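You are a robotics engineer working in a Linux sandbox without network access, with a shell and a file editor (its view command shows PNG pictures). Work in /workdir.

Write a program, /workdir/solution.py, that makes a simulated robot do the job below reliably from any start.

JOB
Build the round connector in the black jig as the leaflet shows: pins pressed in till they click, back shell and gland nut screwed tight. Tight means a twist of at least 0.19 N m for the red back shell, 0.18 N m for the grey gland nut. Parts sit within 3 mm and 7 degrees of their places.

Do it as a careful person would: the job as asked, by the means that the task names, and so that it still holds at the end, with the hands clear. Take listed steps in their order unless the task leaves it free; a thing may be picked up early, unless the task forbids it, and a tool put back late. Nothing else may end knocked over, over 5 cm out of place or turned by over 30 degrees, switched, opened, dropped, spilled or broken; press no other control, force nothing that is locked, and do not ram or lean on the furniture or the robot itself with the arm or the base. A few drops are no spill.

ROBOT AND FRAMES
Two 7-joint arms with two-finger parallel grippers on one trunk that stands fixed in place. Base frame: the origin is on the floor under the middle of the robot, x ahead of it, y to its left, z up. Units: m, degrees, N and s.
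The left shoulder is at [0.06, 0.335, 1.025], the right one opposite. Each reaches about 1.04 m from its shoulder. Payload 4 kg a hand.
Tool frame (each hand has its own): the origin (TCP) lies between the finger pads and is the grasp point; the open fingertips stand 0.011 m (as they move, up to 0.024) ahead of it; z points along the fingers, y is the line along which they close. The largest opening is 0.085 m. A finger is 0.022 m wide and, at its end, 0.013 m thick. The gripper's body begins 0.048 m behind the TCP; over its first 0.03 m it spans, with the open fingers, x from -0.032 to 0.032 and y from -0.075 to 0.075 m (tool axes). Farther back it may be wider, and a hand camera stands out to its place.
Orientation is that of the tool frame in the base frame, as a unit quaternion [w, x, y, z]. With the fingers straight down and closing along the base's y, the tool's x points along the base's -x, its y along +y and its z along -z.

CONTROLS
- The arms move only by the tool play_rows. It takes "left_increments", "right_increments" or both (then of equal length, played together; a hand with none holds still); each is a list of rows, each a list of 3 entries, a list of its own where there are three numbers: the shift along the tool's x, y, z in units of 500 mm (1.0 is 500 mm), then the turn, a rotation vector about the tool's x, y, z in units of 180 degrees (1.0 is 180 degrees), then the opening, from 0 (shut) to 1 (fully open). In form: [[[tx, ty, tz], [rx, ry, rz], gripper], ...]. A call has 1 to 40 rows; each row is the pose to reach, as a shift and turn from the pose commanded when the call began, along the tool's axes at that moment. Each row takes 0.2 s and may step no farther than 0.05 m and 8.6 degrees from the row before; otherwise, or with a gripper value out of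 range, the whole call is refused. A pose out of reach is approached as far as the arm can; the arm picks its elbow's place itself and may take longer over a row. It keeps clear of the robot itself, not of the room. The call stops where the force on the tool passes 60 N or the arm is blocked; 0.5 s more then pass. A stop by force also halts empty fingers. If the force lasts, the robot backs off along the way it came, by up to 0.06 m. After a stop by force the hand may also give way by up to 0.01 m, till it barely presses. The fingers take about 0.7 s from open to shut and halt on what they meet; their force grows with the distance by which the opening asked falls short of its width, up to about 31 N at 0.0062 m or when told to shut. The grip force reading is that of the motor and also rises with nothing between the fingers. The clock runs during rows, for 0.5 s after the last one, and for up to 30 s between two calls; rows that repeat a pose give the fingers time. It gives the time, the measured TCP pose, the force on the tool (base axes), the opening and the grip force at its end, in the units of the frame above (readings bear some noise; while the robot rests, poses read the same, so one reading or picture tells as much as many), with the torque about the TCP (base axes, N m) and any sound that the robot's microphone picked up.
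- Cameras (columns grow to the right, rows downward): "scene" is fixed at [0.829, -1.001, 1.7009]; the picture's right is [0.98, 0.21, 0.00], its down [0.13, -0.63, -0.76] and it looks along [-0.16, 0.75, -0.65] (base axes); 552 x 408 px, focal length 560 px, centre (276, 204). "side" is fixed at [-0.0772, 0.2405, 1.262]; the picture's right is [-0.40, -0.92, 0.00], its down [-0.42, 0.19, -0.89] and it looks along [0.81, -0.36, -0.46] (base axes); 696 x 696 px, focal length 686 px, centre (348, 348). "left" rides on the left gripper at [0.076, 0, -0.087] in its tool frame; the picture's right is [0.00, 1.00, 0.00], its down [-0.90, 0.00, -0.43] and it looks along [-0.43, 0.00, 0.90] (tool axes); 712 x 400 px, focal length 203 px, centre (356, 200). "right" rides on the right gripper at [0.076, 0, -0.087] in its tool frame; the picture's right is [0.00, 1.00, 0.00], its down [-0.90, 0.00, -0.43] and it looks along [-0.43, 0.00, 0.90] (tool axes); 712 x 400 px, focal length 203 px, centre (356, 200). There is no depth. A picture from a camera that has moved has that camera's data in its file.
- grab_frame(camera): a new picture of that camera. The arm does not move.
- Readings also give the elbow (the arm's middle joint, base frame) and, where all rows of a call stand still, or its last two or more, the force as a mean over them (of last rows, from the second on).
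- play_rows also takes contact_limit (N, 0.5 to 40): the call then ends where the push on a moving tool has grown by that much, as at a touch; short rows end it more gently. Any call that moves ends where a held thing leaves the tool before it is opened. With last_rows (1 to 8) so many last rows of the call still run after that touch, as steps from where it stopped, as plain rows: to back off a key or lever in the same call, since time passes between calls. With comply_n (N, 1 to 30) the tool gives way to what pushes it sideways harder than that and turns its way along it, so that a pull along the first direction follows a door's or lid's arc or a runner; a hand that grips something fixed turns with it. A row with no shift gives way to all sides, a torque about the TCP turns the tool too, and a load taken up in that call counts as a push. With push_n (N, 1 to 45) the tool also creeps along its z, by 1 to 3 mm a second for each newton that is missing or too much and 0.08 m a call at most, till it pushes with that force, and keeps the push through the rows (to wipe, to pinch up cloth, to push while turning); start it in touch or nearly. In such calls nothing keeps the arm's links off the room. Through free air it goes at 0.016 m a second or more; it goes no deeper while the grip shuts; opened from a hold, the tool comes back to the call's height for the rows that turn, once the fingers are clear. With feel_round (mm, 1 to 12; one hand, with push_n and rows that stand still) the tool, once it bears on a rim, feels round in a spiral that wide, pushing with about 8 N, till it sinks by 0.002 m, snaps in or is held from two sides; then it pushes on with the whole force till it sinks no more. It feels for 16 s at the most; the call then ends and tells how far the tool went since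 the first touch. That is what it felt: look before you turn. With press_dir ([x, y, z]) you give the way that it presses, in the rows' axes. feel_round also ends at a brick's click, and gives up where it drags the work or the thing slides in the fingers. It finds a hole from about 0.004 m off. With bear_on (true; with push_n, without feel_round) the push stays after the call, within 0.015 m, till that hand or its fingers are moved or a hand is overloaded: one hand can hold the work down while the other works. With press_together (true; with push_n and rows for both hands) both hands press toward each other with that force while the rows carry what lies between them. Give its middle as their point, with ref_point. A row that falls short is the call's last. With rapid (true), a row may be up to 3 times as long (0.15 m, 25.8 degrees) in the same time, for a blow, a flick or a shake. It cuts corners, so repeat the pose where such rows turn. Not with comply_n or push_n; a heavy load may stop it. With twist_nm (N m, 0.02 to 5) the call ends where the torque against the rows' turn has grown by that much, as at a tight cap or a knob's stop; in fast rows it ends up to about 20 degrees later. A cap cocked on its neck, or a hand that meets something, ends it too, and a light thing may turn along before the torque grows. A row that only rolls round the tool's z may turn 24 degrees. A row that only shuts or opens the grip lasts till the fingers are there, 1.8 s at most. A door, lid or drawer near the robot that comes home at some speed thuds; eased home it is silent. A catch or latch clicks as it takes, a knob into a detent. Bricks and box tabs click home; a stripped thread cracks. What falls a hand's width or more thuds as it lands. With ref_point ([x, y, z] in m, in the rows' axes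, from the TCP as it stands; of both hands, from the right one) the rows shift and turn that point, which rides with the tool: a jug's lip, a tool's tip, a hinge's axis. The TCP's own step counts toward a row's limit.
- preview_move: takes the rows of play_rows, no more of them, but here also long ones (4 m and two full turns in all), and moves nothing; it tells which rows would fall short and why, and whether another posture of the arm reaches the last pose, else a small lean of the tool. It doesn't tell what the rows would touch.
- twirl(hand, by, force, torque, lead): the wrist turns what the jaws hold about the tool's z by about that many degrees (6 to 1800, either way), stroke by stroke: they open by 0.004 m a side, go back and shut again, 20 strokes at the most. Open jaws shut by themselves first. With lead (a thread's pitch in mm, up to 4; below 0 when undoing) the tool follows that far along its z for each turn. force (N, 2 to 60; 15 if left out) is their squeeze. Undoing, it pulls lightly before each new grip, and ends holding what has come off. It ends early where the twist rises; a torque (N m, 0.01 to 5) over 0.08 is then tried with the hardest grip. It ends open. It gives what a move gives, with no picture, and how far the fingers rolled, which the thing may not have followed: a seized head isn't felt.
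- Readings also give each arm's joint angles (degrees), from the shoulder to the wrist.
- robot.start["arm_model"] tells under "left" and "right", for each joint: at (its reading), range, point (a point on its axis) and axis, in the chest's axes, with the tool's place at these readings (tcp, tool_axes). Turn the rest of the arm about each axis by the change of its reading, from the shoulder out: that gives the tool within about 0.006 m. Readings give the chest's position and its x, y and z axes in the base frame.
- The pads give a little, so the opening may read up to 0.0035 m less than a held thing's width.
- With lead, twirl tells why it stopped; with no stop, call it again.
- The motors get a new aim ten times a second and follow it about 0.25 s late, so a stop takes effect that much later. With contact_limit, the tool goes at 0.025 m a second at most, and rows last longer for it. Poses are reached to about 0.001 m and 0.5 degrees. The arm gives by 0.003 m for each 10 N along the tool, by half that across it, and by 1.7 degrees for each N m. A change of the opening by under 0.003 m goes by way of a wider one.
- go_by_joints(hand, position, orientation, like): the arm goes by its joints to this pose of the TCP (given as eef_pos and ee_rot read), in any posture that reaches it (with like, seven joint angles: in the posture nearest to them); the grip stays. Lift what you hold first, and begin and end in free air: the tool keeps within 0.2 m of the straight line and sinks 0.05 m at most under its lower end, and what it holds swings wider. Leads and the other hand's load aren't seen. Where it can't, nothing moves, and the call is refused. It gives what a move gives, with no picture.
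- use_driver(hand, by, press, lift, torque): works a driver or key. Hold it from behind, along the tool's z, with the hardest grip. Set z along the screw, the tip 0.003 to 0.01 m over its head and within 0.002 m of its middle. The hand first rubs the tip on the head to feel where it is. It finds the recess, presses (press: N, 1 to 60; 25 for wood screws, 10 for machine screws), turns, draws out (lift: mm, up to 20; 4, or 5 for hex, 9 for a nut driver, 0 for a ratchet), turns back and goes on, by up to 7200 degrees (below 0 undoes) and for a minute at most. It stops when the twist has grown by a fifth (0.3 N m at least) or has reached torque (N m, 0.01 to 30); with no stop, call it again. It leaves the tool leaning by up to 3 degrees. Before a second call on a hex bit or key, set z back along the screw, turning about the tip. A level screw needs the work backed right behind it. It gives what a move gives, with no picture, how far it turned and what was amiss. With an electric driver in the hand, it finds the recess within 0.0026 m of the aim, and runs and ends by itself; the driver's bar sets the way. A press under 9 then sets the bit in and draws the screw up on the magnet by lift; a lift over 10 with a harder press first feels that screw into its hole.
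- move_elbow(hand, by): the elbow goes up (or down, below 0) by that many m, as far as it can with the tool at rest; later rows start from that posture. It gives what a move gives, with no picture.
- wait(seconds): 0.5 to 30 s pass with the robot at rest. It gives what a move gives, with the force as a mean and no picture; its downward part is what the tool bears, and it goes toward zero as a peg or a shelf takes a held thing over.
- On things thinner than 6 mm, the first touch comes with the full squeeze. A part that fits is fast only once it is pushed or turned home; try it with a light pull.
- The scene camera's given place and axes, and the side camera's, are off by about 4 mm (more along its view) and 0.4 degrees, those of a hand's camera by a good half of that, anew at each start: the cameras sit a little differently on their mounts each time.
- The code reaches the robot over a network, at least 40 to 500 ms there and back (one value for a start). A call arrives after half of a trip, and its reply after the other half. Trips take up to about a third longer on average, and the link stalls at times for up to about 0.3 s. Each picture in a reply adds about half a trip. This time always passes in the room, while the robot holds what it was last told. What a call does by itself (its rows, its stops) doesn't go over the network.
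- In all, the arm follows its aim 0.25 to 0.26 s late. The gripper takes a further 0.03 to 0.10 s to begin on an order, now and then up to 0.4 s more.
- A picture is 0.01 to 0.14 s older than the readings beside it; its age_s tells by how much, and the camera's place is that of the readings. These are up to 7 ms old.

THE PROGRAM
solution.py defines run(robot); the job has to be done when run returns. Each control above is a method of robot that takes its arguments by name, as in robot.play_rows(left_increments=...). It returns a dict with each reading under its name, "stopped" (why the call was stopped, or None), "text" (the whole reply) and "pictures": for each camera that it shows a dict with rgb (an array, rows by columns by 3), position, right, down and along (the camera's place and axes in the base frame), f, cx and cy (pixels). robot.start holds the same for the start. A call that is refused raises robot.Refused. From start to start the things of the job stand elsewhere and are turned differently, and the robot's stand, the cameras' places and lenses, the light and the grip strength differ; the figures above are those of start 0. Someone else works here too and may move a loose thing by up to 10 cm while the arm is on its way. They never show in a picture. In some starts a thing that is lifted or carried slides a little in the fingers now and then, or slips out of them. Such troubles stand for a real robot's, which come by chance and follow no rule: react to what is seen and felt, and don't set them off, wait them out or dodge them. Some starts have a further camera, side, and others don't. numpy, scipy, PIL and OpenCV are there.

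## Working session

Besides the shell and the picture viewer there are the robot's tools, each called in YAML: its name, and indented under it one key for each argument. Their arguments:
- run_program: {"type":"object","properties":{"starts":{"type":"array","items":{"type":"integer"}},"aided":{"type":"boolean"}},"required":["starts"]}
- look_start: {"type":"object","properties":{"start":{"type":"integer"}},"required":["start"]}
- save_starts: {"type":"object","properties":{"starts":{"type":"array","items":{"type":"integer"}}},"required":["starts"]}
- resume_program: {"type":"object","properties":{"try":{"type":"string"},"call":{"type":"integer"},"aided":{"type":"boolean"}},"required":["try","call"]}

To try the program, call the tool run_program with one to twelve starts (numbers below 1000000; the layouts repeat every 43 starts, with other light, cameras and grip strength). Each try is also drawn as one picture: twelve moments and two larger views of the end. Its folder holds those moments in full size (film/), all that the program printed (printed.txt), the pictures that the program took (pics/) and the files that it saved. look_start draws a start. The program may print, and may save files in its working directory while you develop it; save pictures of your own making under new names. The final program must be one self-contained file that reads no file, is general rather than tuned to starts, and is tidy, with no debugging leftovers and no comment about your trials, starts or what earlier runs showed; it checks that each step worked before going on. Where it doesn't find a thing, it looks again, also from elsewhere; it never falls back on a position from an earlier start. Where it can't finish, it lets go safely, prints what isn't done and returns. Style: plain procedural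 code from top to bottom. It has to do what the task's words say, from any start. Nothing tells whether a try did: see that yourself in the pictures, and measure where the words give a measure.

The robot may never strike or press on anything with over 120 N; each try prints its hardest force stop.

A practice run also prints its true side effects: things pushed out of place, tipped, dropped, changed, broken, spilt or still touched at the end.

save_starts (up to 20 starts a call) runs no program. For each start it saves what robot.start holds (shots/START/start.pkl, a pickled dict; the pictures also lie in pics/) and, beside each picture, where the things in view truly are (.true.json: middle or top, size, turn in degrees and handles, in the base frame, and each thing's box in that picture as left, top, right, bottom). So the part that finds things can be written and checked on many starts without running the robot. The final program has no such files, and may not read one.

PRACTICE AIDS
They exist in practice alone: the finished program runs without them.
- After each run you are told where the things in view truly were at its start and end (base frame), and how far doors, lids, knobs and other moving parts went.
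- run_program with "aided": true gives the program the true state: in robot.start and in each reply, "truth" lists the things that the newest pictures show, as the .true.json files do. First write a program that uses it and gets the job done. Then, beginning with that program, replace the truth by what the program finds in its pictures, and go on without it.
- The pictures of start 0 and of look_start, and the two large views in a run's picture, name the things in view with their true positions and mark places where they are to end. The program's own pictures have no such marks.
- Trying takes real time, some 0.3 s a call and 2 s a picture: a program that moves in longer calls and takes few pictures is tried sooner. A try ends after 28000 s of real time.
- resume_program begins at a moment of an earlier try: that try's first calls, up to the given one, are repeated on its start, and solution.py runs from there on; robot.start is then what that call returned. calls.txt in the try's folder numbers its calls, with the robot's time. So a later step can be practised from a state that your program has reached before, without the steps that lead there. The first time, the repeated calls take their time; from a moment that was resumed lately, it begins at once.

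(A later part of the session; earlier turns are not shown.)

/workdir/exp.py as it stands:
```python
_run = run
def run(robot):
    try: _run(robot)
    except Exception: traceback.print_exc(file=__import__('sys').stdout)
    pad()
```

```bash
cd /workdir && ls && wc -l src/*.py && ls -d runs/* 2>/dev/null | tail -10; cat build.py; cat odd.sh
```

```text
brief.sh
build.py
cal0.py
chaos.py
chaos_loose.py
chaos_pins.py
chaos_tab.py
chaos_wedge.py
chaos_wedge2.py
data.py
dev_hooks.py
dims.py
ed.py
ev.py
exp.py
exp1.py
exp2.py
exp3.py
exp4.py
exp5.py
exp6.py
fallen.py
heldset.py
lib0.py
meas.py
odd.sh
off.py
pics
pins.sh
rect.py
runs
sheet.py
shots
show.sh
solution.py
src
start0
t.py
t10.py
t11.py
t12.py
t13.py
t14.py
t15.py
t16.py
t17.py
t18.py
t2.py
t3.py
t4.py
t5.py
t6.py
t7.py
t8.py
t9.py
tmp
  108 src/a_head.py
  152 src/b_parts.py
  201 src/c_see.py
  186 src/d_fit.py
  329 src/e_move.py
  167 src/f_find.py
  299 src/g_hand.py
  453 src/h_mend.py
  241 src/i_job.py
 2136 total
runs/037_start2153
runs/037_start2158
runs/037_start2159
runs/037_start2177
runs/037_start2181
runs/037_start2187
runs/038_start2158
runs/039_start2156
runs/039_start2158
runs/039_start2171
"""build.py [exp.py [statefile]] : final if no args"""
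import sys,glob,base64,zlib,re
code=''.join(open(f).read()+'\n' for f in sorted(glob.glob('/workdir/src/[a-z]_*.py'))).rstrip()+'\n'
if len(sys.argv)>1:
    code+=open('/workdir/dev_hooks.py').read()
    if len(sys.argv)>2:
        code+=f"\nSTATE={base64.b64encode(zlib.compress(open(sys.argv[2],'rb').read())).decode()!r}\nCALL={int(re.findall(r'state_([0-9]+)',sys.argv[2])[0])}\n"
    code+='\n'+open(sys.argv[1]).read()
compile(code,'solution.py','exec')
open('/workdir/solution.py','w').write(code)
#!/bin/bash
for d in runs/$1_*; do echo "=== $d $(tail -1 $d/printed.txt | sed 's/=*//')"; grep "Trying\|UNWOUND\|FOUND\|feel_round\|preview\|\] fallen\|set_down\|thud\|Traceback\|'pop\|crack\|DROP\|pick_fallen\|PUSHED\|No view\|Stopped\|parked" $d/printed.txt | sed -e "s/; the commanded pose is now the measured one//; s/stopped in row [0-9]* ([a-z]* hand): //; s/{'stopped': //" | cut -c1-${2:-150}; done
```

```bash
cd /workdir && cat src/a_head.py src/b_parts.py src/f_find.py
```

```text
"""Build the round connector in the black jig, in the order of the leaflet.

Every part is found in the pictures, measured closely with a hand camera, picked up,
measured again in the hand, set into its place by feel and checked before the next one.
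Units are m, degrees and N. A pose is a 4 x 4 matrix; a part's frame has its origin in the
middle of its foot and z up.
"""
import cv2
import numpy as np
from scipy.ndimage import gaussian_filter, gaussian_filter1d
from scipy.spatial.transform import Rotation

HANDS = ("left", "right")
UP = np.array([0.0, 0.0, 1.0])
S = {}  # what the program knows of the robot and the bench


class Trouble(Exception):
    """A step did not work."""


class Lost(Trouble):
    """A search of the whole bench did not find a part."""


# ---------------------------------------------------------------- poses

def frame(p=(0, 0, 0), R=None):
    T = np.eye(4)
    T[:3, 3] = p
    if R is not None:
        T[:3, :3] = R
    return T


def turn(axis, angle):
    return Rotation.from_euler(axis, angle, degrees=True).as_matrix()


def upright(p, yaw):
    return frame(p, turn("z", yaw))


def tool_pose(p, yaw, lean=0.0):
    """Fingers down, turned by yaw; lean swings the camera's side of the hand upward."""
    return frame(p, turn("z", yaw) @ np.diag([-1.0, 1.0, -1.0]) @ turn("y", lean))


def shifted(T, d):
    return frame(T[:3, 3] + np.asarray(d, float), T[:3, :3])


def nudged(T, v):
    """T after a shift v[:3] and a turn v[3:] (radians), both in its own axes."""
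    return T @ frame(v[:3], Rotation.from_rotvec(v[3:6]).as_matrix())


def carry(T, X):
    return X @ T[:3, :3].T + T[:3, 3]


def heading(T):
    """Yaw of a part or of the tool, read from its y axis."""
    return np.degrees(np.arctan2(-T[0, 1], T[1, 1]))


def leaning(T):
    """The tool's lean, as tool_pose takes it."""
    return np.degrees(np.arctan2(T[2, 0], -T[2, 2]))


def tilt_of(pose):
    """How far a part is from standing upright."""
    return np.degrees(np.arccos(np.clip(pose[2, 2], -1, 1)))


def wrap(angle, period=360.0):
    return (angle + period / 2) % period - period / 2


def along(angle):
    return np.array([np.cos(np.radians(angle)), np.sin(np.radians(angle)), 0.0])


def bearing(d):
    return np.degrees(np.arctan2(d[1], d[0]))


def apart(A, B):
    """Level distance between two poses."""
    return float(np.linalg.norm(A[:2, 3] - B[:2, 3]))


# ---------------------------------------------------------------- the hand

CAMERA_AXES = np.array([[0.0, -0.9027, -0.4303], [1.0, 0.0, 0.0], [0.0, -0.4303, 0.9027]])
CAMERA = frame((0.0757, 0.0, -0.087), Rotation.from_matrix(CAMERA_AXES).as_matrix())
FULL_OPENING = 0.085


def fingertip(width):
    """How far the fingertips stand ahead of the TCP at this opening."""
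    return np.sqrt(0.0575 ** 2 - (width / 2 - 0.0055) ** 2) - 0.0331


def box_corners(xs, ys, zs):
    return np.array([(x, y, z) for x in xs for y in ys for z in zs])


# ---------------------------------------------------------------- the parts

# Colour steps, seen going from outside an edge to inside it; ANY takes a step of any kind.
LIGHT, RED, WARM, GREEN, ANY = np.array([(.3, .5, .2), (1, 0, 0), (.7, 0, -.7), (-.7, .7, 0), (0, 0, 0)])
HOLES = [0.0145 * along(90 + 72 * k) for k in range(5)]  # the first takes the earth pin
FLANGE = [(.0298, -.0298), (.0298, .0298), (-.0298, .0298), (-.0298, -.018), (-.018, -.0298)]


def edge(points, tangents, step):
    return np.column_stack([points, tangents, np.tile(step, (len(points), 1))])


def arc(r, z, step, centre=(0, 0), start=0, end=360, n=32):
    angles = start + (np.arange(n) + 0.5) / n * (end - start)
    points = [(centre[0], centre[1], z) + r * along(a) for a in angles]
    return edge(points, [along(a + 90) for a in angles], step)


def line(p, q, step, n=14):
    p, d = np.array(p, float), np.subtract(q, p)
    return edge(p + np.outer((np.arange(n) + 0.5) / n, d), np.tile(d / np.linalg.norm(d), (n, 1)), step)


def polygon(corners, z, step, gap, spacing=0.004):
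    """The sides of a level polygon, leaving a gap at each corner."""
    corners = np.array([(x, y, z) for x, y in corners])
    sides = []
    for p, q in zip(corners, np.roll(corners, -1, axis=0)):
        length = np.linalg.norm(q - p)
        trim = (q - p) * gap / length
        sides.append(line(p + trim, q - trim, step, max(6, int(length / spacing))))
    return np.vstack(sides)


def belt(r, z, slope, step, phase):
    """Points round a thing at this height, with the normals of its surface."""
    outward = np.array([along(a) for a in phase + np.arange(0, 360, 6)])
    return edge(r * outward + z * UP, np.cos(slope) * outward + np.sin(slope) * UP, step)


def wall(r, bottom, top, step, n=10):
    return [belt(r, z, 0, step, 3 * k) for k, z in enumerate(np.linspace(bottom + 0.002, top - 0.002, n))]


def dome(r, z, across, up, step):
    """A rounded edge that runs from radius r at height z that far in and up."""
    return [belt(r - across * (1 - np.cos(a)), z + up * np.sin(a), np.arctan(across * np.tan(a) / up), step, 3 * k)
            for k, a in enumerate(np.linspace(0.1, 1.2, 9))]


# The sharp edges that a hand camera sees on each kind of thing.
EDGES = {
    "jig": [polygon([(.046, -.046), (.046, .046), (-.046, .046), (-.046, -.046)], .030, -LIGHT, .007),
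            arc(.0045, .031, WARM, (-.035, -.035))],
    "shell": [polygon(FLANGE, .026, ANY, .002), arc(.002, .026, WARM, (-.0214, -.0214), n=20),
              arc(.023, .0378, -LIGHT, start=-55, end=235, n=20), arc(.025, .0378, ANY, n=20)]
             + [arc(.002, .026, -LIGHT, (x * .0242, y * .0242), n=16) for x, y in ((1, 1), (1, -1), (-1, 1))],
    "insert": [arc(.0226, .026, RED, start=-55, end=235), line((-.01, -.019, .026), (.01, -.019, .026), RED, 8),
               arc(.00715, .026, GREEN, HOLES[0], n=20), arc(.00415, .0255, -RED, HOLES[0], n=14)]
              + [arc(.0033, .0255, -RED, hole, n=14) for hole in HOLES[1:]],
    "earth": [arc(.0052, .0655, ANY, n=24), arc(.0022, .066, ANY, n=12), arc(.0054, .046, GREEN, n=20),
              arc(.0037, .003, ANY, n=16)],
    "brass": [arc(.0044, .063, WARM, n=24), arc(.0023, .063, -RED, n=12), arc(.0047, .043, ANY, n=20),
              arc(.003, .0025, ANY, n=16)],
    "spacer": [arc(.0225, .012, LIGHT)] + [arc(.0062, .012, -LIGHT, hole, n=16) for hole in HOLES],
    "back": [arc(.0296, .050, WARM), arc(.0114, .0753, -RED), arc(.015, .0753, RED)],
    "seal": [arc(.0109, .022, ANY), arc(.0062, .022, -LIGHT, n=20), arc(.0109, .0008, -LIGHT)],
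    "ring": [arc(.0149, .0115, WARM), arc(.0112, .0115, -WARM), arc(.0149, 0, WARM)],
    "nut": [arc(.0081, .0262, ANY, n=64), arc(.0204, 0, ANY)],
}
EDGES = {kind: np.vstack(edges) for kind, edges in EDGES.items()}

# The round sides, whose outline depends on where the camera is.
SIDES = {
    "earth": wall(.0037, .002, .046, ANY, 6) + wall(.0054, .046, .066, GREEN),
    "brass": wall(.003, .002, .043, ANY, 6) + wall(.0047, .043, .063, WARM),
    "back": wall(.0292, 0, .050, WARM),
    "seal": wall(.011, 0, .022, -LIGHT),
    "nut": wall(.0204, 0, .017, ANY, 3) + dome(.0204, .017, .0095, .0113, ANY),
}
SIDES = {kind: np.vstack(sides) for kind, sides in SIDES.items()}

# What a fallen part may show besides: the edges of its underside, and more of its sides.
UNDERSIDES = {
    "shell": [polygon(FLANGE, .020, ANY, .002), arc(.025, 0, LIGHT), arc(.022, 0, -LIGHT)],
    "insert": [arc(.0226, 0, RED, start=-55, end=235), line((-.01, -.019, 0), (.01, -.019, 0), RED, 8),
               arc(.004, 0, -RED, HOLES[0], n=14)] + [arc(.0033, 0, -RED, hole, n=14) for hole in HOLES[1:]],
    "spacer": [arc(.0225, 0, LIGHT)] + [arc(.0062, 0, -LIGHT, hole, n=16) for hole in HOLES],
    "back": [arc(.0292, 0, WARM), arc(.026, 0, -RED)],
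    "seal": [arc(.0062, 0, -LIGHT, n=20)],
    "ring": [arc(.0112, 0, -WARM)],
    "nut": [arc(.016, 0, -LIGHT)],
}
FLANKS = {
    "shell": wall(.025, 0, .020, ANY, 5) + wall(.025, .026, .038, ANY, 3),
    "insert": wall(.0225, 0, .026, RED),
    "spacer": wall(.0225, 0, .012, WARM, 5),
    "back": wall(.015, .064, .076, WARM, 4),
    "ring": wall(.0149, 0, .0115, WARM, 5),
    "nut": wall(.0204, 0, .017, ANY, 6),
}

# Each kind as a stack of cylinders: radius, bottom and top.
BODIES = {
    "jig": [(.046, 0, .030)],
    "shell": [(.025, 0, .0378), (.030, .020, .026)],
    "insert": [(.019, 0, .0255)],
    "earth": [(.0037, 0, .046), (.0052, .046, .0655)],
    "brass": [(.003, 0, .043), (.0046, .043, .063)],
    "spacer": [(.0225, 0, .012)],
    "back": [(.029, 0, .050), (.015, .050, .0753)],
    "seal": [(.0108, 0, .022)],
    "ring": [(.0149, 0, .0115)],
    "nut": [(.0205, 0, .018), (.014, .018, .026)],
}

# Square bodies: half the length, half the width, and the height.
BLOCKS = {"jig": [(.046, .046, .031), (.068, .010, .006)], "shell": [(.030, .030, .026)], "rack": [(.085, .022, .050)]}

for kind in set(EDGES) - {"jig"}:
    EDGES["fallen " + kind] = np.vstack([EDGES[kind]] + UNDERSIDES.get(kind, []))
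    SIDES["fallen " + kind] = np.vstack([SIDES.get(kind, np.empty((0, 9)))] + FLANKS.get(kind, []))
    BODIES["fallen " + kind] = BODIES[kind]

# A fallen pin shows its whole length and its round tip against the bench.
EDGES["fallen earth"] = np.vstack([arc(.0052, .0655, ANY, n=24), arc(.0054, .049, ANY, n=20)])
EDGES["fallen brass"] = np.vstack([arc(.0044, .063, WARM, n=24), arc(.0023, .063, -RED, n=12),
                                   arc(.0047, .043, ANY, n=20)])
SIDES["fallen earth"] = np.vstack(wall(.0037, .002, .046, WARM, 14) + wall(.0054, .047, .066, GREEN)
                                  + dome(.0037, .0037, .0037, -.0037, WARM))
SIDES["fallen brass"] = np.vstack(wall(.003, .002, .043, WARM, 14) + wall(.0047, .043, .063, WARM)
                                  + dome(.003, .003, .003, -.003, WARM))

# The turn after which a thing looks the same again; round things are left out.
PERIOD = {"jig": 360, "shell": 360, "insert": 360, "spacer": 72}


def kind_of(name):
    return name.split()[0]


def height_of(kind):
    return max(top for _, _, top in BODIES[kind])


def heights(kind, pose):
    """The heights of the lowest and the highest point of a part."""
    ends = [pose[2, 3] + z * pose[2, 2] + side * r * np.hypot(pose[2, 0], pose[2, 1])
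            for r, bottom, top in BODIES[kind] for z in (bottom, top) for side in (1, -1)]
    ends = np.r_[ends, carry(pose, EDGES["fallen " + kind][:, :3])[:, 2]]
    return ends.min(), ends.max()

# ---------------------------------------------------------------- keeping track of the things

LOOSE = ("back", "insert", "spacer", "ring", "shell", "nut", "seal")
RACKED = {"earth": 0.0, "brass 1": -0.068, "brass 2": -0.034, "brass 3": 0.034, "brass 4": 0.068}  # along the rack
IN_RACK = {"earth": 0.004, "brass": 0.007}  # height of a racked pin's foot


def covers(name, place):
    """The things near enough to hide a part of this one at that place."""
    return [(kind_of(thing), pose) for thing, pose in S["things"].items()
            if thing not in (name, "leaflet") and apart(pose, place) < (0.16 if thing == "rack" else 0.1)]


def slot_under(pin, pose, within):
    """The pose of this pin in the rack's slot that lies within that distance of pose, if there is one."""
    slots = [S["things"]["rack"] @ frame((x, 0, IN_RACK[kind_of(pin)])) for x in RACKED.values()]
    slot = min(slots, key=lambda slot: apart(slot, pose))
    return slot if apart(slot, pose) < within else None


def in_rack(name, pose):
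    """Whether this is a pin that stands in a slot of the rack."""
    slot = slot_under(name, pose, 0.006) if name in RACKED else None
    return slot is not None and tilt_of(pose) < 12 and abs(pose[2, 3] - slot[2, 3]) < 0.005


def seek(name, views, near=None, radius=0.5, yaws=(0.0,), cell=0.0025):
    """The free spot on the bench that looks most like this thing, and its score."""
    centre = (S["outline"][0] if near is None else near)[:2, 3]
    plan = floor_plan(centre, [radius + 0.09] * 2, cell)
    X = plan["points"] + (S["bench"] + 0.005) * UP
    allowed = (inside_bench(X) > 0) & (np.linalg.norm(X[..., :2] - centre, axis=-1) < radius)
    allowed &= gaps(X, (name, "rack") if name in RACKED else (name,) + tuple(RACKED)) > 0.008
    return best_spot(plan, views, kind_of(name), allowed, yaws)


def find_rack(views):
    """The rack with its pins, by the green one in its middle."""
    for name in ("rack",) + tuple(RACKED):
        S["things"].pop(name, None)
    earth = seek("earth", views)[0]
    rack = seek("rack", views, earth, 0.004, range(0, 180, 2))[0]
    S["things"]["rack"] = rack = frame(earth[:3, 3], rack[:3, :3])
    for name, x in RACKED.items():
        S["things"][name] = rack @ frame((x, 0, IN_RACK[kind_of(name)]))


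def survey(views):
    """Find everything on the bench, roughly."""
    S["outline"] = bench_outline(views)
    jig = S["things"].get("jig")
    S["things"] = {}
    S["things"]["leaflet"] = seek("leaflet", views, yaws=range(-180, 1, 3), cell=0.005)[0]
    S["things"]["jig"] = seek("jig", views)[0] if jig is None else jig
    find_rack(views)
    for name in LOOSE:
        S["things"][name] = seek(name, views)[0]


def look_from(hand, target, roll, height, low=-0.15):
    """A hand camera's view of a point: the TCP that high above it, the point that low in the picture."""
    T = tool_pose((0, 0, 0), bearing(target - shoulder(hand)) + 168 * SIDE[hand] + roll)
    eye = (T @ CAMERA)[:3]
    ray = eye[:, 2] + low * eye[:, 1]
    poses = [within_reach(hand, shifted(T, target - eye[:, 3] + ray * (height + extra + eye[2, 3]) / ray[2]))
             for extra in (0, 0.02, 0.04, 0.07, 0.11, 0.16, 0.22)]
    poses += [within_reach(hand, shifted(poses[-1], -back * along(bearing(target - shoulder(hand)))))
              for back in (0.05, 0.1, 0.2, 0.3)]
    S["opening"][hand] = FULL_OPENING
    travel(hand, max(poses, key=lambda T: min(room_at(hand, T), 0.025)), within=0.05)
    return snap(hand)


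def feel_height(hand):
    """The bench's height, by a light touch of the shut fingertips on the jig's rim."""
    jig = S["things"]["jig"]
    rims = [tool_pose(carry(jig, 0.04 * along(side) + (0.03 + fingertip(0)) * UP), heading(tool(hand)))
            for side in range(0, 360, 90)]
    T = min(rims, key=lambda T: trouble_at(hand, T, 0.015, 0, ("jig",)))
    S["opening"][hand] = 0.0
    travel(hand, shifted(T, 0.015 * UP))
    if not lower(hand, shifted(T, -0.012 * UP), 3):
        raise Trouble("the jig is not where the pictures put it")
    stay(hand, 3, push_n=3)
    height = tool(hand)[2, 3] - fingertip(0) - 0.03
    rise(hand, 0.02)
    return height


def calibrate(hand):
    """Look at the jig from several sides. This fixes the camera's seat, and the first time the jig's pose too."""
    use(hand)
    first = not S["calibrated"]
    spread = (0.01, 0.01, 0.02, 0.01, 0.01, 10) if first else (1e-5, 1e-5, 1e-5, 0.01, 0.01, 0.01)
    views, reaches = [], (8, 6, 4, 3, 2, 1.5, 1.5)
    sense = 1 if wrist_roll(hand, tool(hand)) > 0 else -1
    stances = ((120, 0.11, -0.15), (100, 0.05, 0), (10, 0.05, 0.1), (0, 0.05, -0.5), (-100, 0.05, 0))
    for roll, height, low in stances if first else stances[1:]:
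        jig = S["things"]["jig"]
        views.append(look_from(hand, jig[:3, 3] + 0.03 * UP, sense * roll, height + 0.08 * len(S["built"][:1]), low))
        if first and len(views) == 1:
            jig = seek("jig", views, jig, 0.04)[0]
            jig = max((measure("jig", shifted(jig, dz * UP), views, any_yaw=True, spread=spread)
                       for dz in (-0.01, 0, 0.01)), key=lambda entry: entry[1])[0]
        jig, quality = fit("jig", jig, views, spread, covers=covers("jig", jig), mount=len(views) > first,
                           reaches=reaches)
        S["things"]["jig"], S["bench"] = jig, jig[2, 3]
    if first and quality > 0.6:
        S["bench"] = feel_height(hand)
        S["things"]["jig"], quality = fit("jig", shifted(jig, (S["bench"] - jig[2, 3]) * UP), views, STANDING,
                                          mount=True, reaches=reaches)
    if quality > 0.6:
        S["calibrated"].append(hand)
    else:
        S["mount"][hand] = np.zeros(6)
    return views


def look_round(hand, point, stances=((120, 0.06, 0.3), (0, 0.06, 0.3), (0, 0.06, -0.4), (-120, 0.06, 0.3))):
    """Views of a point from as many of these stances as the arm can take; unless told, close ones from all round."""
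    sense, views = 1 if wrist_roll(hand, tool(hand)) > 0 else -1, []
    for roll, height, low in stances:
        try:
            views.append(look_from(hand, point, sense * roll, height, low))
        except Trouble as trouble:
            print("No view from that side:", trouble)
    return views or [snap(hand)]


def follow_rack(pin):
    """Shift the rack with its pins to the earth pin, or turn it to the first brass pin, just measured in it."""
    rack = S["things"]["rack"]
    d = (S["things"][pin] - rack)[:3, 3] * (1, 1, 0)
    if pin == "earth":
        S["things"]["rack"] = shifted(rack, d)
    elif pin == "brass 1" and abs(np.linalg.norm(d) + RACKED[pin]) < 0.003:
        S["things"]["rack"] = upright(rack[:3, 3], bearing(-d))
    for name in set(RACKED) - set(S["built"]) - {pin}:
        S["things"][name] = S["things"]["rack"] @ np.linalg.inv(rack) @ S["things"][name]


def look_for(name, view):
    """Measure a part in this view, at its last place or near it. Tells whether it was found."""
    kind, last = kind_of(name), S["things"][name]
    for radius in (0.015, 0.13):
        spot, score = seek(name, [view], last, radius, cell=0.0015)
        S["things"][name] = spot = frame(np.r_[spot[:2, 3], last[2, 3]], last[:3, :3])
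        pose, quality = measure(kind, spot, [view], any_yaw=True, covers=covers(name, spot))
        if quality > 0.5 and score > 0.25 and top_up(name, pose, [view]):
            S["things"][name] = pose
            return True
    S["things"][name] = last
    return False


def notice_moves(view):
    """Follow loose parts that this view shows to have left their places."""
    for name in LOOSE:
        if name in S["built"] or name not in S["things"]:
            continue
        last = S["things"][name]
        uv = project(view, carry(last, EDGES[name][:, :3] * 0.85))
        if sample(view["clear"], uv).min() > 0.99 and sample(colour_maps(view)["bench"], uv).mean() > 0.7:
            spot, score = seek(name, [view], last, 0.12)
            if score > 0.5:
                S["things"][name] = frame(spot[:3, 3], last[:3, :3])
```

```bash
cd /workdir && cat src/h_mend.py
```

```text
# ---------------------------------------------------------------- mending a fall

# Where the fingers can take a fallen part: its width there, and the height above its foot.
WAISTS = {"shell": [(.060, .024)], "insert": [(.045, .018)], "spacer": [(.045, .007)], "back": [(.059, .032)],
          "seal": [(.022, .014)], "ring": [(.030, .007)], "nut": [(.041, .011)],
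          "earth": [(.011, .057), (.0075, .030), (.0075, .009)], "brass": [(.010, .054), (.006, .028), (.006, .009)]}
TWO_WAY = ("spacer", "seal", "ring")  # alike at both ends
COLOURS = {"shell": ["grey"], "insert": ["orange"], "earth": ["green", "yellow"], "brass": ["yellow"],
           "spacer": ["paper"], "back": ["red"], "seal": ["black"], "ring": ["yellow"], "nut": ["grey"]}
SURE = 0.5  # a fit that ends a search
DULL = {"grey", "paper", "black"}  # colours that any thing may show


def hull_points(name, pose):
    """Points that enclose a thing, with a little to spare."""
    points = [box_corners((-a, a), (-b, b), (0, h)) for a, b, h in np.reshape(BLOCKS.get(name, []), (-1, 3)) + 0.003]
    points += [[(r + 0.004) * along(a) + z * UP for a in range(0, 360, 30) for z in (bottom, top + 0.002)]
               for r, bottom, top in BODIES.get(kind_of(name), ())]
    if name == "leaflet":
        points += [box_corners((-0.22, 0.22), [y], [z]) for y, z in ((-0.105, 0), (0.06, 0.275), (0.16, 0))]
    return carry(pose, np.vstack(points))


def own_colour(name, view):
    return np.max([colour_maps(view)[colour] for colour in COLOURS[kind_of(name)]], axis=0)


def lookalikes(name):
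    """Hulls of the other things that have this part's colour, the dot on the jig and the insert's ring among them."""
    colours = set(COLOURS[kind_of(name)])
    hulls = [hull_points(thing, pose) for thing, pose in S["things"].items()
             if thing != name and (thing == "leaflet" or colours & set(COLOURS.get(kind_of(thing), ())))]
    marks = (("yellow", "jig", (-0.035, -0.035, 0.031)), ("green", "insert", HOLES[0] + 0.026 * UP))
    return hulls + [carry(S["things"][thing], middle + box_corners((-0.008, 0.008), (-0.008, 0.008), [0]))
                    for colour, thing, middle in marks if colour in colours]


def outside(view, hulls):
    """The pixels that show neither the hand nor any of these hulls."""
    free = view["clear"].copy()
    for points in hulls:
        cv2.fillConvexPoly(free, cv2.convexHull(np.clip(project(view, points), -5000, 5000).astype(np.int32)), 0.0)
    return free


def colour_share(name, pose, views):
    """The share of a part's edges that have its colour on one side, where no lookalike is."""
    shown, count = 0.0, 0.0
    for view in views:
        rows = outline("fallen " + kind_of(name), pose, view, covers(name, pose))
        if len(rows):
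            uv, n = normals(view, pose, rows)
            free = sample(outside(view, lookalikes(name)), uv)
            shown += free @ sample(own_colour(name, view), uv + np.multiply.outer((-2, 2), n)).max(0)
            count += max(free.sum(), 0.5 * len(rows))
    return shown / max(count, 1)


def evidence(name, views, X):
    """How well the views agree that this part's colour is at these points, where nothing else accounts for it."""
    dull = COLOURS[kind_of(name)][0] in DULL
    others = [hull_points(thing, pose) for thing, pose in S["things"].items() if thing != name]
    hulls = others if dull else lookalikes(name)
    total, weights = -1.0, 0.01
    for view in views:
        uv, eye = project(view, X), camera_pose(view)[:3, 3]
        behind = eye + (X - eye) * (eye[2] - S["bench"]) / np.maximum(eye[2] - X[..., 2:], 1e-3)
        weight = sample(outside(view, hulls), uv) * ((inside_bench(behind) > 0.005) | (not dull))
        for thing in ("rack", "jig"):
            low = (X[..., 2] < S["bench"] + BLOCKS[thing][0][2]) & (weight > 0)
            weight[low] *= ~hidden_by(thing, S["things"][thing], eye, X[low])
        total, weights = total + weight * (3 * sample(own_colour(name, view), uv) - 2), weights + weight
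    return np.maximum(total / weights, 0).astype(np.float32)


def sightings(name, views, near, radius):
    """The places round near where the views show something that may be this part's middle, likeliest first."""
    kind, cell = kind_of(name), 0.0025
    size = max(height_of(kind), 2 * BODIES[kind][0][0])
    plan = floor_plan(near, (radius, radius), cell)["points"]
    X = np.array([plan + (S["bench"] + z) * UP for z in np.arange(0.003, 0.16, 0.004)])
    found = evidence(name, views, X.reshape(-1, *plan.shape[1:])).reshape(X.shape[:-1]) * (inside_bench(plan) > 0)
    spread = size / 3 / np.array([0.004, cell, cell])
    score, places = gaussian_filter(found, spread, mode="constant"), []
    for _ in range(3):
        if score.max() < 0.0004:
            break
        place = peak = X[np.unravel_index(score.argmax(), score.shape)]
        for _ in range(3):
            weight = found * (np.linalg.norm(X - place, axis=-1) < 0.7 * size)
            place = np.tensordot(weight, X, 3) / (weight.sum() + 1e-9)
        if all(np.linalg.norm(place - known) > size / 2 for known in places):
            places.append(place)
        score[:, np.linalg.norm(plan[..., :2] - peak[:2], axis=-1) < size] = 0
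    return places


def measure_fallen(name, views, middle):
    """The pose of a part that lies anyhow about this point, on the bench or on something, and how well it fits."""
    kind, model = kind_of(name), "fallen " + kind_of(name)
    centre, hiding = frame(height_of(kind) / 2 * UP), covers(name, frame(middle))

    def refine(pose):
        spread = (0.01, 0.01, 0.01, 15, 15, 10 if kind in PERIOD else 0.01)
        pose, quality = fit(model, pose, views, spread, pose @ centre, hiding, reaches=(6, 4, 3, 2, 1.5, 1.5))
        return pose, quality * (0.3 + 0.7 * ramp(colour_share(name, pose, views), 0.15, 0.45))

    def merit(entry):
        pose, quality = entry
        as_laid = tilt_of(S["things"][name]) > 12 and pose[:3, 2] @ S["things"][name][:3, 2] > 0.8
        return quality + 0.1 * as_laid + (0.2 * ring_share(pose, views) if name == "insert" else 0)

    def best_of(poses, shifts, blur, before):
        starts = []
        for pose in scan(model, poses, shifts, views, before, blur):
            if len(starts) < 4 and not any(close_to(pose, start, 1, 25) for start in starts):
                starts.append(pose)
        return list(map(refine, starts))

    fits = [(frame(middle), 0.0)]
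    flat = ((0, 75, 90, 105, 180), 6, 0, 0.027, [0])
    perched = (range(0, 181, 15), 15, middle[2] - 0.012, 0.009, (0, 0.004, 0.008, 0.012))
    for tilts, step, level, span, rises in (flat, perched):
        poses = [resting(kind, turn("z", yaw) @ turn("y", tilt)) for tilt in tilts for yaw in range(0, 360, step)
                 if tilt % 180 or yaw < PERIOD.get(kind, 1)]
        poses = [shifted(pose, (*middle[:2], max(S["bench"], level - (pose @ centre)[2, 3]))) for pose in poses]
        steps = np.arange(-span, span + 1e-6, 0.003)
        fits += best_of(poses, box_corners(steps, steps, rises), 2.0, [cover for cover in hiding if cover[0] != "rack"])
    for _ in range(3):
        rough, quality = max(fits, key=lambda entry: entry[1])
        shifts = box_corners((-0.002, 0, 0.002), (-0.002, 0, 0.002), np.arange(-0.008, 0.0081, 0.002)) @ rough[:3, :3].T
        for flip in (0, 180):
            fits += best_of([rough @ centre @ frame(R=turn("XYZ", (x, y + flip, spin))) @ np.linalg.inv(centre)
                             for x, y in ((0, 0), (13, 0), (-13, 0), (0, 13), (0, -13))
                             for spin in range(0, PERIOD.get(kind, 1), 9)], shifts, 1.5, hiding)
        if max(entry[1] for entry in fits) < quality + 0.03:
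            break
    return max(fits, key=merit)


def settled(name, pose, views):
    """A measured pose, made exact where the part stands in the rack or rests on the bench on an end or its side."""
    kind = kind_of(name)
    if kind in TWO_WAY and tilt_of(pose) > 90:
        pose = pose @ frame(height_of(kind) * UP, turn("y", 180))
    if in_rack(name, pose):
        return upright(np.r_[pose[:2, 3], S["bench"] + IN_RACK[kind]], 0)
    if not on_bench(name, pose):
        return pose
    tilt = min((0, 88 if name in RACKED else 90, 180), key=lambda tilt: abs(tilt - tilt_of(pose)))
    swing = tilt - tilt_of(pose) if abs(tilt - tilt_of(pose)) < (4 if tilt == 90 else 8) else 0
    R = Rotation.from_rotvec(swing * along(bearing(pose[:3, 2]) + 90), degrees=True).as_matrix() @ pose[:3, :3]
    middle = np.r_[carry(pose, height_of(kind) / 2 * UP)[:2], S["bench"]]
    guess = shifted(resting(kind, R), middle)
    return fit("fallen " + kind, guess, views, STANDING, frame(middle), covers(name, pose))[0]


def stands(name):
    """Whether a part is known to stand upright on the bench or in the rack."""
    pose = S["things"][name]
    return tilt_of(pose) < 0.5 and pose[2, 3] < S["bench"] + (0.008 if name in RACKED else 0.001)


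def in_seat(name):
    """Whether a part is known to sit in its seat, if not yet pressed or screwed home."""
    kind, pose, seat = kind_of(name), S["things"][name], seat_of(name)
    top = height_of(kind) * UP
    miss = carry(pose, top) - carry(seat, top)
    proud = ENTRY[kind] - 0.004 if kind in PRESSED else THREAD.get(kind, 0) + 0.002
    return (np.hypot(*miss[:2]) < 0.005 and tilt_of(pose) < 15 and -0.004 < miss[2] < proud
            and abs(wrap(heading(pose) - heading(seat), PERIOD.get(kind, 1))) < 8)


def touch_top(hand, name, height):
    """Let the shut fingertips down on a part's seat from that height.

    A pin is touched with their edge, which so misses its neighbours. Returns the tool's pose for a part that is home.
    """
    top = carry(seat_of(name), (height_of(kind_of(name)) + fingertip(0)) * UP)
    if name in RACKED:
        poses = [tool_pose(top + 0.0075 * along(outward(name)), outward(name) + yaw)
                 for yaw in (-15, 0, 15, 165, 180, 195)]
    else:
        poses = [tool_pose(top, heading(tool(hand)) + yaw) for yaw in range(0, 360, 30)]
    skip = S["built"] + [name, "jig"]
    T = min(poses, key=lambda T: trouble_at(hand, T, height, 0, skip) + roll_between(hand, T, tool(hand)))
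    S["opening"][hand] = 0.0
    travel(hand, shifted(T, height * UP), rest=1)
    settle(hand, shifted(T, height * UP), 0.0008)
    lower(hand, shifted(T, -0.005 * UP), 3)
    return T


def feel_for(pin):
    """Whether a pin has fallen into its hole."""
    hand = S["builder"]
    use(hand)
    proud = -touch_top(hand, pin, 0.055)[2, 3] + tool(hand)[2, 3]
    rise(hand, 0.06 - proud)
    if -0.003 < proud < 0.008:
        S["things"][pin] = seat_of(pin)
    return -0.003 < proud < 0.008


def viewer(point):
    """The hand that is to look at this point, made ready."""
    spans = {hand: np.linalg.norm((point - shoulder(hand))[:2]) for hand in HANDS}
    hand = S["builder"] if spans[S["builder"]] < max(0.74, min(spans.values()) + 0.08) else other(S["builder"])
    use(hand)
    if hand not in S["calibrated"]:
        calibrate(hand)
    return hand


def can_rest(name, pose):
    """Whether a part can rest like this: in the rack, about its seat, on the bench or on a thing, not inside one."""
    kind, seat = kind_of(name), seat_of(name)
    low = heights(kind, pose)[0]
    if in_rack(name, pose) or apart(pose, seat) < 0.01 and -0.004 < low - seat[2, 3] < ENTRY[kind] + 0.005:
        return True
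    core = carry(pose, np.outer([waist for _, waist in WAISTS[kind]], UP))
    return (low > S["bench"] - 0.008 and gaps(core, [name]).min() > -0.002
            and (on_bench(name, pose) or room(part_balls(name, pose), [name]) < 0.003))


def examine(name, point):
    """Look closely for a part round this point. Returns how well it fits, and its pose."""
    views = look_round(viewer(point), point)
    pose, quality = measure_fallen(name, views, (sightings(name, views, point, 0.04) + [point])[0])
    if quality < 0.33 or colour_share(name, pose, views) < 0.45 or not can_rest(name, pose):
        return 0.0, None
    return quality, settled(name, pose, views)


def search(name):
    """Find a part again, however it lies: at its last place, in its seat, round about, then all over the bench."""
    last, lift, best = S["things"][name], height_of(kind_of(name)) / 2 * UP, (0.0, None)
    slot = slot_under(name, last, 0.012) if name in RACKED else None
    S["things"][name] = last if slot is None else slot
    if stands(name) and look_for(name, look_from(viewer(last[:3, 3]), carry(S["things"][name], lift), 0, 0.11)):
        if name not in S["handled"] or name in LOOSE or can_rest(name, S["things"][name]):
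            return
    S["things"][name] = last
    if apart(last, seat_of(name)) < 0.04:
        if name in RACKED and feel_for(name):
            return
        best = examine(name, carry(seat_of(name), lift))
    elif tilt_of(last) > 12:
        best = examine(name, carry(last, lift))
    bench, half = S["outline"]
    corners = carry(bench, box_corners((-half[0] / 2, half[0] / 2), (-half[1] / 2, half[1] / 2), [0]))
    for near in [np.r_[last[:2, 3], S["bench"]], *corners]:
        if best[0] < SURE:
            views = look_round(viewer(near), near, [(roll, 0.22, 0.0) for roll in (120, 40, -40, -120)])
            for point in sightings(name, views, near, 0.28):
                if best[0] < SURE and (not best[0] or np.linalg.norm(point - carry(best[1], lift)) > 0.03):
                    best = max(best, examine(name, point), key=lambda entry: entry[0])
        if best[0]:
            S["things"][name] = best[1]
            return
    raise Lost("the %s is nowhere to be seen" % name)


def finger_pose(name, part, waist, width, yaw, lean, edge=0.0):
    """The tool's pose with the pads, that far off their middle, at this height of a fallen part, never below it."""
    T = tool_pose((0, 0, 0), yaw, lean)
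    T = shifted(T, carry(part, waist * UP) - carry(T, np.array([edge, 0, fingertip(width) - 0.007])))
    return shifted(T, max(0, heights(kind_of(name), part)[0] + 0.001 - lowest_corner(T, width)) * UP)


def ranked(name, holds):
    """These holds on a fallen part, each with each hand that can come down to it, cheapest first."""
    skip, options = touching(name), []
    for hold in holds:
        for hand in HANDS:
            cost = max(trouble_at(hand, T, 0.04, hold["opening"], skip) for T in hold["poses"]) + (hand != S["builder"])
            options.append(dict(hold, hand=hand, cost=hold["cost"] + cost))
    return sorted((option for option in options if option["cost"] < 30), key=lambda option: option["cost"])


def side_holds(name, part, tilts):
    """Holds across a fallen part at this pose from which a swing of the hand gives it one of these tilts."""
    kind = kind_of(name)
    if 12 < tilt_of(part) < 168:
        yaws = bearing(part[:3, 2]) + np.array([0, 180])
    else:
        yaws = heading(part) + np.arange(0, 360, 90 if kind == "shell" else 15)
    holds = []
    for yaw in yaws:
        now = np.degrees(np.arctan2(part[:3, 2] @ along(yaw), part[2, 2]))
        for swing in {wrap(side * tilt - now) for tilt in tilts for side in (1, -1)}:
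            rest = resting(kind, turn("y", swing) @ turn("z", -yaw) @ part[:3, :3])
            for lean in (lean for lean in range(-40, 81, 10) if -42 < lean + swing < 85):
                effort = (lean / 50) ** 2 * (3 if name in RACKED else 1) + ((lean + swing) / 60) ** 2
                for k, (width, waist) in enumerate(WAISTS[kind][:1 if 0 in tilts else None]):
                    T = finger_pose(name, part, waist, width, yaw, lean, -np.clip(lean / 2000, -0.009, 0.009) * (k > 0))
                    holds.append({"cost": effort + k / 2, "poses": [T], "rest": rest,
                                  "width": width, "opening": width + SPARE})
    return holds


def seating_holds(name, part):
    """Holds across a lying pin at this pose from which the building hand can seat it."""
    holds = []
    for hold in side_holds(name, part, [0]):
        T = hold["poses"][0]
        cost, seated = best_place(S["builder"], name, np.linalg.inv(T) @ part, T)
        if cost < np.inf:
            holds.append(dict(hold, cost=hold["cost"] + cost, seated=seated))
    return holds


def end_holds(name):
    """Holds on the two ends of a lying pin. Beside a wall the pads take it off their middle, or a little askew."""
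    part, length, holds = S["things"][name], height_of(kind_of(name)), []
    if name not in RACKED or abs(tilt_of(part) - 90) > 13:
        return []
    rest = resting(kind_of(name), part[:3, :3])
    for skew, lean, edge in box_corners(range(-10, 11, 5), range(-12, 13, 4), np.arange(-0.009, 0.01, 0.001)):
        off = abs(edge) + length / 2 * np.radians(abs(skew))
        for yaw in (90, -90) if off < 0.0092 else ():
            T = finger_pose(name, part, length / 2, length, bearing(part[:3, 2]) + yaw + skew, lean, edge)
            holds.append({"cost": 2 + (off / 0.0055) ** 4 + abs(lean) / 8 + abs(skew) / 10, "poses": [T], "rest": rest,
                          "width": length, "opening": length + 0.012})
    return holds


def way_out(name, course):
    """The shift along this course that frees a hemmed-in part most, and the room that it gains."""
    balls, steps = part_balls(name, S["things"][name]), np.arange(0, 0.14, 0.01)
    path = np.outer(steps, np.r_[along(course), 0])
    free = np.minimum(room(balls + path[:, None], [name]), inside_bench((balls.mean(0) + path)[:, :3]) - 0.03)
    gain = (np.minimum(free, 0.045) - free[0] - 0.1 * steps) * (np.minimum.accumulate(free) > min(free[0], 0) - 0.002)
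    return path[gain.argmax(), :3], gain.max()


def slide(T, shift, cost, width, opening):
    poses = [shifted(T, k * shift) for k in (0, 0.3, 0.6, 1)]
    return {"cost": cost, "poses": poses, "width": width, "opening": opening}


def shoves(name):
    """Ways for the shut fingertips to get behind a hemmed-in part and push it out into the open."""
    part, holds = S["things"][name], []
    balls = part_balls(name, part)
    middle = np.r_[balls[:, :2].mean(0), heights(kind_of(name), part)[0] + 0.0015]
    for course in range(0, 360, 8):
        shift, gain = way_out(name, course)
        if gain <= 0.01:
            continue
        behind = ((balls[:, :3] - middle) @ along(course) - balls[:, 3]).min() - 0.018
        for yaw, lean, aside in box_corners((90, -90), (-12, 0, 12), np.arange(-0.012, 0.013, 0.006)):
            T = tool_pose((0, 0, 0), course + yaw, lean)
            tip = carry(T, fingertip(0) * UP) * (1, 1, 0) + lowest_corner(T, 0) * UP
            T = shifted(T, middle + behind * along(course) + aside * along(course + 90) - tip)
            holds.append(slide(T, shift, 6 - 120 * gain + (aside / 0.008) ** 2 + abs(lean) / 24, 0.0, 0.0))
    return holds


def drags(name):
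    """Ways for the fingers to pinch a pin lightly by its ends and draw it away from what it lies along."""
    across = bearing(S["things"][name][:3, 2]) + np.array([90, -90])
    shift, gain = max((way_out(name, course) for course in across), key=lambda way: way[1])
    return [slide(hold["poses"][0], shift, hold["cost"] - 120 * gain, hold["width"] - 0.002, hold["opening"])
            for hold in end_holds(name) if gain > 0.005]


def go_over(name, hold, *further):
    """Bring the hand over a hold if the arm can go down to it and on through the further poses. Tells if it could."""
    hand, T = hold["hand"], hold["poses"][0]
    use(hand)
    S["opening"][hand] = min(hold["opening"], FULL_OPENING)
    above = shifted(clear_above(hand, name, T), 0.009 * UP)
    if not reachable(hand, above, *hold["poses"], *further):
        return False
    S["tried"].append(T)
    travel(hand, above)
    return True


def pick_fallen(name, hold, *further):
    """Take a part by this hold. Tells whether the arm could go there."""
    if not go_over(name, hold, *further):
        return False
    reach_for(hold["hand"], name, hold["poses"][0], hold["opening"])
    grip(hold["hand"], name, hold["width"])
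    return True


def pick_fallen_pin(name):
    """Take a lying pin so that the building hand can seat it. Tells whether there was a way."""
    return any(pick_fallen(name, hold, shifted(hold["poses"][0], 0.08 * UP), shifted(hold["seated"], 0.06 * UP),
                           hold["seated"])
               for hold in ranked(name, seating_holds(name, S["things"][name]))
               if hold["hand"] == S["builder"] and hold["cost"] < 8)


def slide_free(name, holds):
    """Slide a hemmed-in part out into the open by the first of these holds in reach. Tells whether it could."""
    for hold in holds:
        if go_over(name, hold):
            hand, first, last = hold["hand"], hold["poses"][0], hold["poses"][-1]
            reach_for(hand, name, first, hold["opening"])
            set_opening(hand, hold["width"])
            glide(hand, [last], stride=0.005, contact_limit=5)
            set_opening(hand, hold["opening"])
            S["things"][name] = shifted(S["things"][name], (tool(hand) - first)[:3, 3] * (1, 1, 0))
            rise(hand, headroom(name, first) + 0.03)
            return True
    return False


def relay(name, holds):
    """Take a fallen part by the first of these holds in reach and lay it down anew. Tells whether it could."""
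    for hold in holds:
        if pick_fallen(name, hold):
            set_down(hold["hand"], name, hold["rest"], seating_holds(name, hold["rest"]) if name in RACKED else [])
            if name in TWO_WAY and tilt_of(S["things"][name]) > 170:
                S["things"][name] = S["things"][name] @ frame(height_of(name) * UP, turn("y", 180))
            return True
    return False


def turn_over(name):
    """Stand a fallen part up on the bench, or else bring it where that is easier. Tight holds are tried last."""
    part = S["things"][name]
    standing = [] if name in RACKED else ranked(name, side_holds(name, part, [0, 180] if name in TWO_WAY else [0]))
    lying = ranked(name, side_holds(name, part, [88 if name in RACKED else 90]) + end_holds(name))
    if relay(name, [hold for hold in standing[:8] + lying[:8] if hold["cost"] < 6]):
        return
    slides = ranked(name, shoves(name) + drags(name))
    for tight in (False, True):
        for move, holds in ((slide_free, slides[:8]), (relay, lying[:12])):
            if move(name, [hold for hold in holds if (hold["cost"] > 18) == tight]):
                return
    raise Trouble("the %s lies where the fingers cannot take it" % name)


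def make_safe():
    """After a mishap: put back what is still held, open the fingers and draw them up."""
    hand, held = S["busy"], S["held"]
    if gripping():
        try:
            lay(hand, held["home"] @ np.linalg.inv(held["pose"]), 0.055 if held["name"] in RACKED else 0.015)
        except Trouble:
            if gripping():
                lower(hand, shifted(tool(hand), -0.2 * UP), 3)
    if S["held"]:
        let_go(hand, 0.01)
    elif S["opening"][hand] == 0:
        set_opening(hand, S["now"][hand + "_width"] + SPARE)
    rise(hand, 0.05)
```

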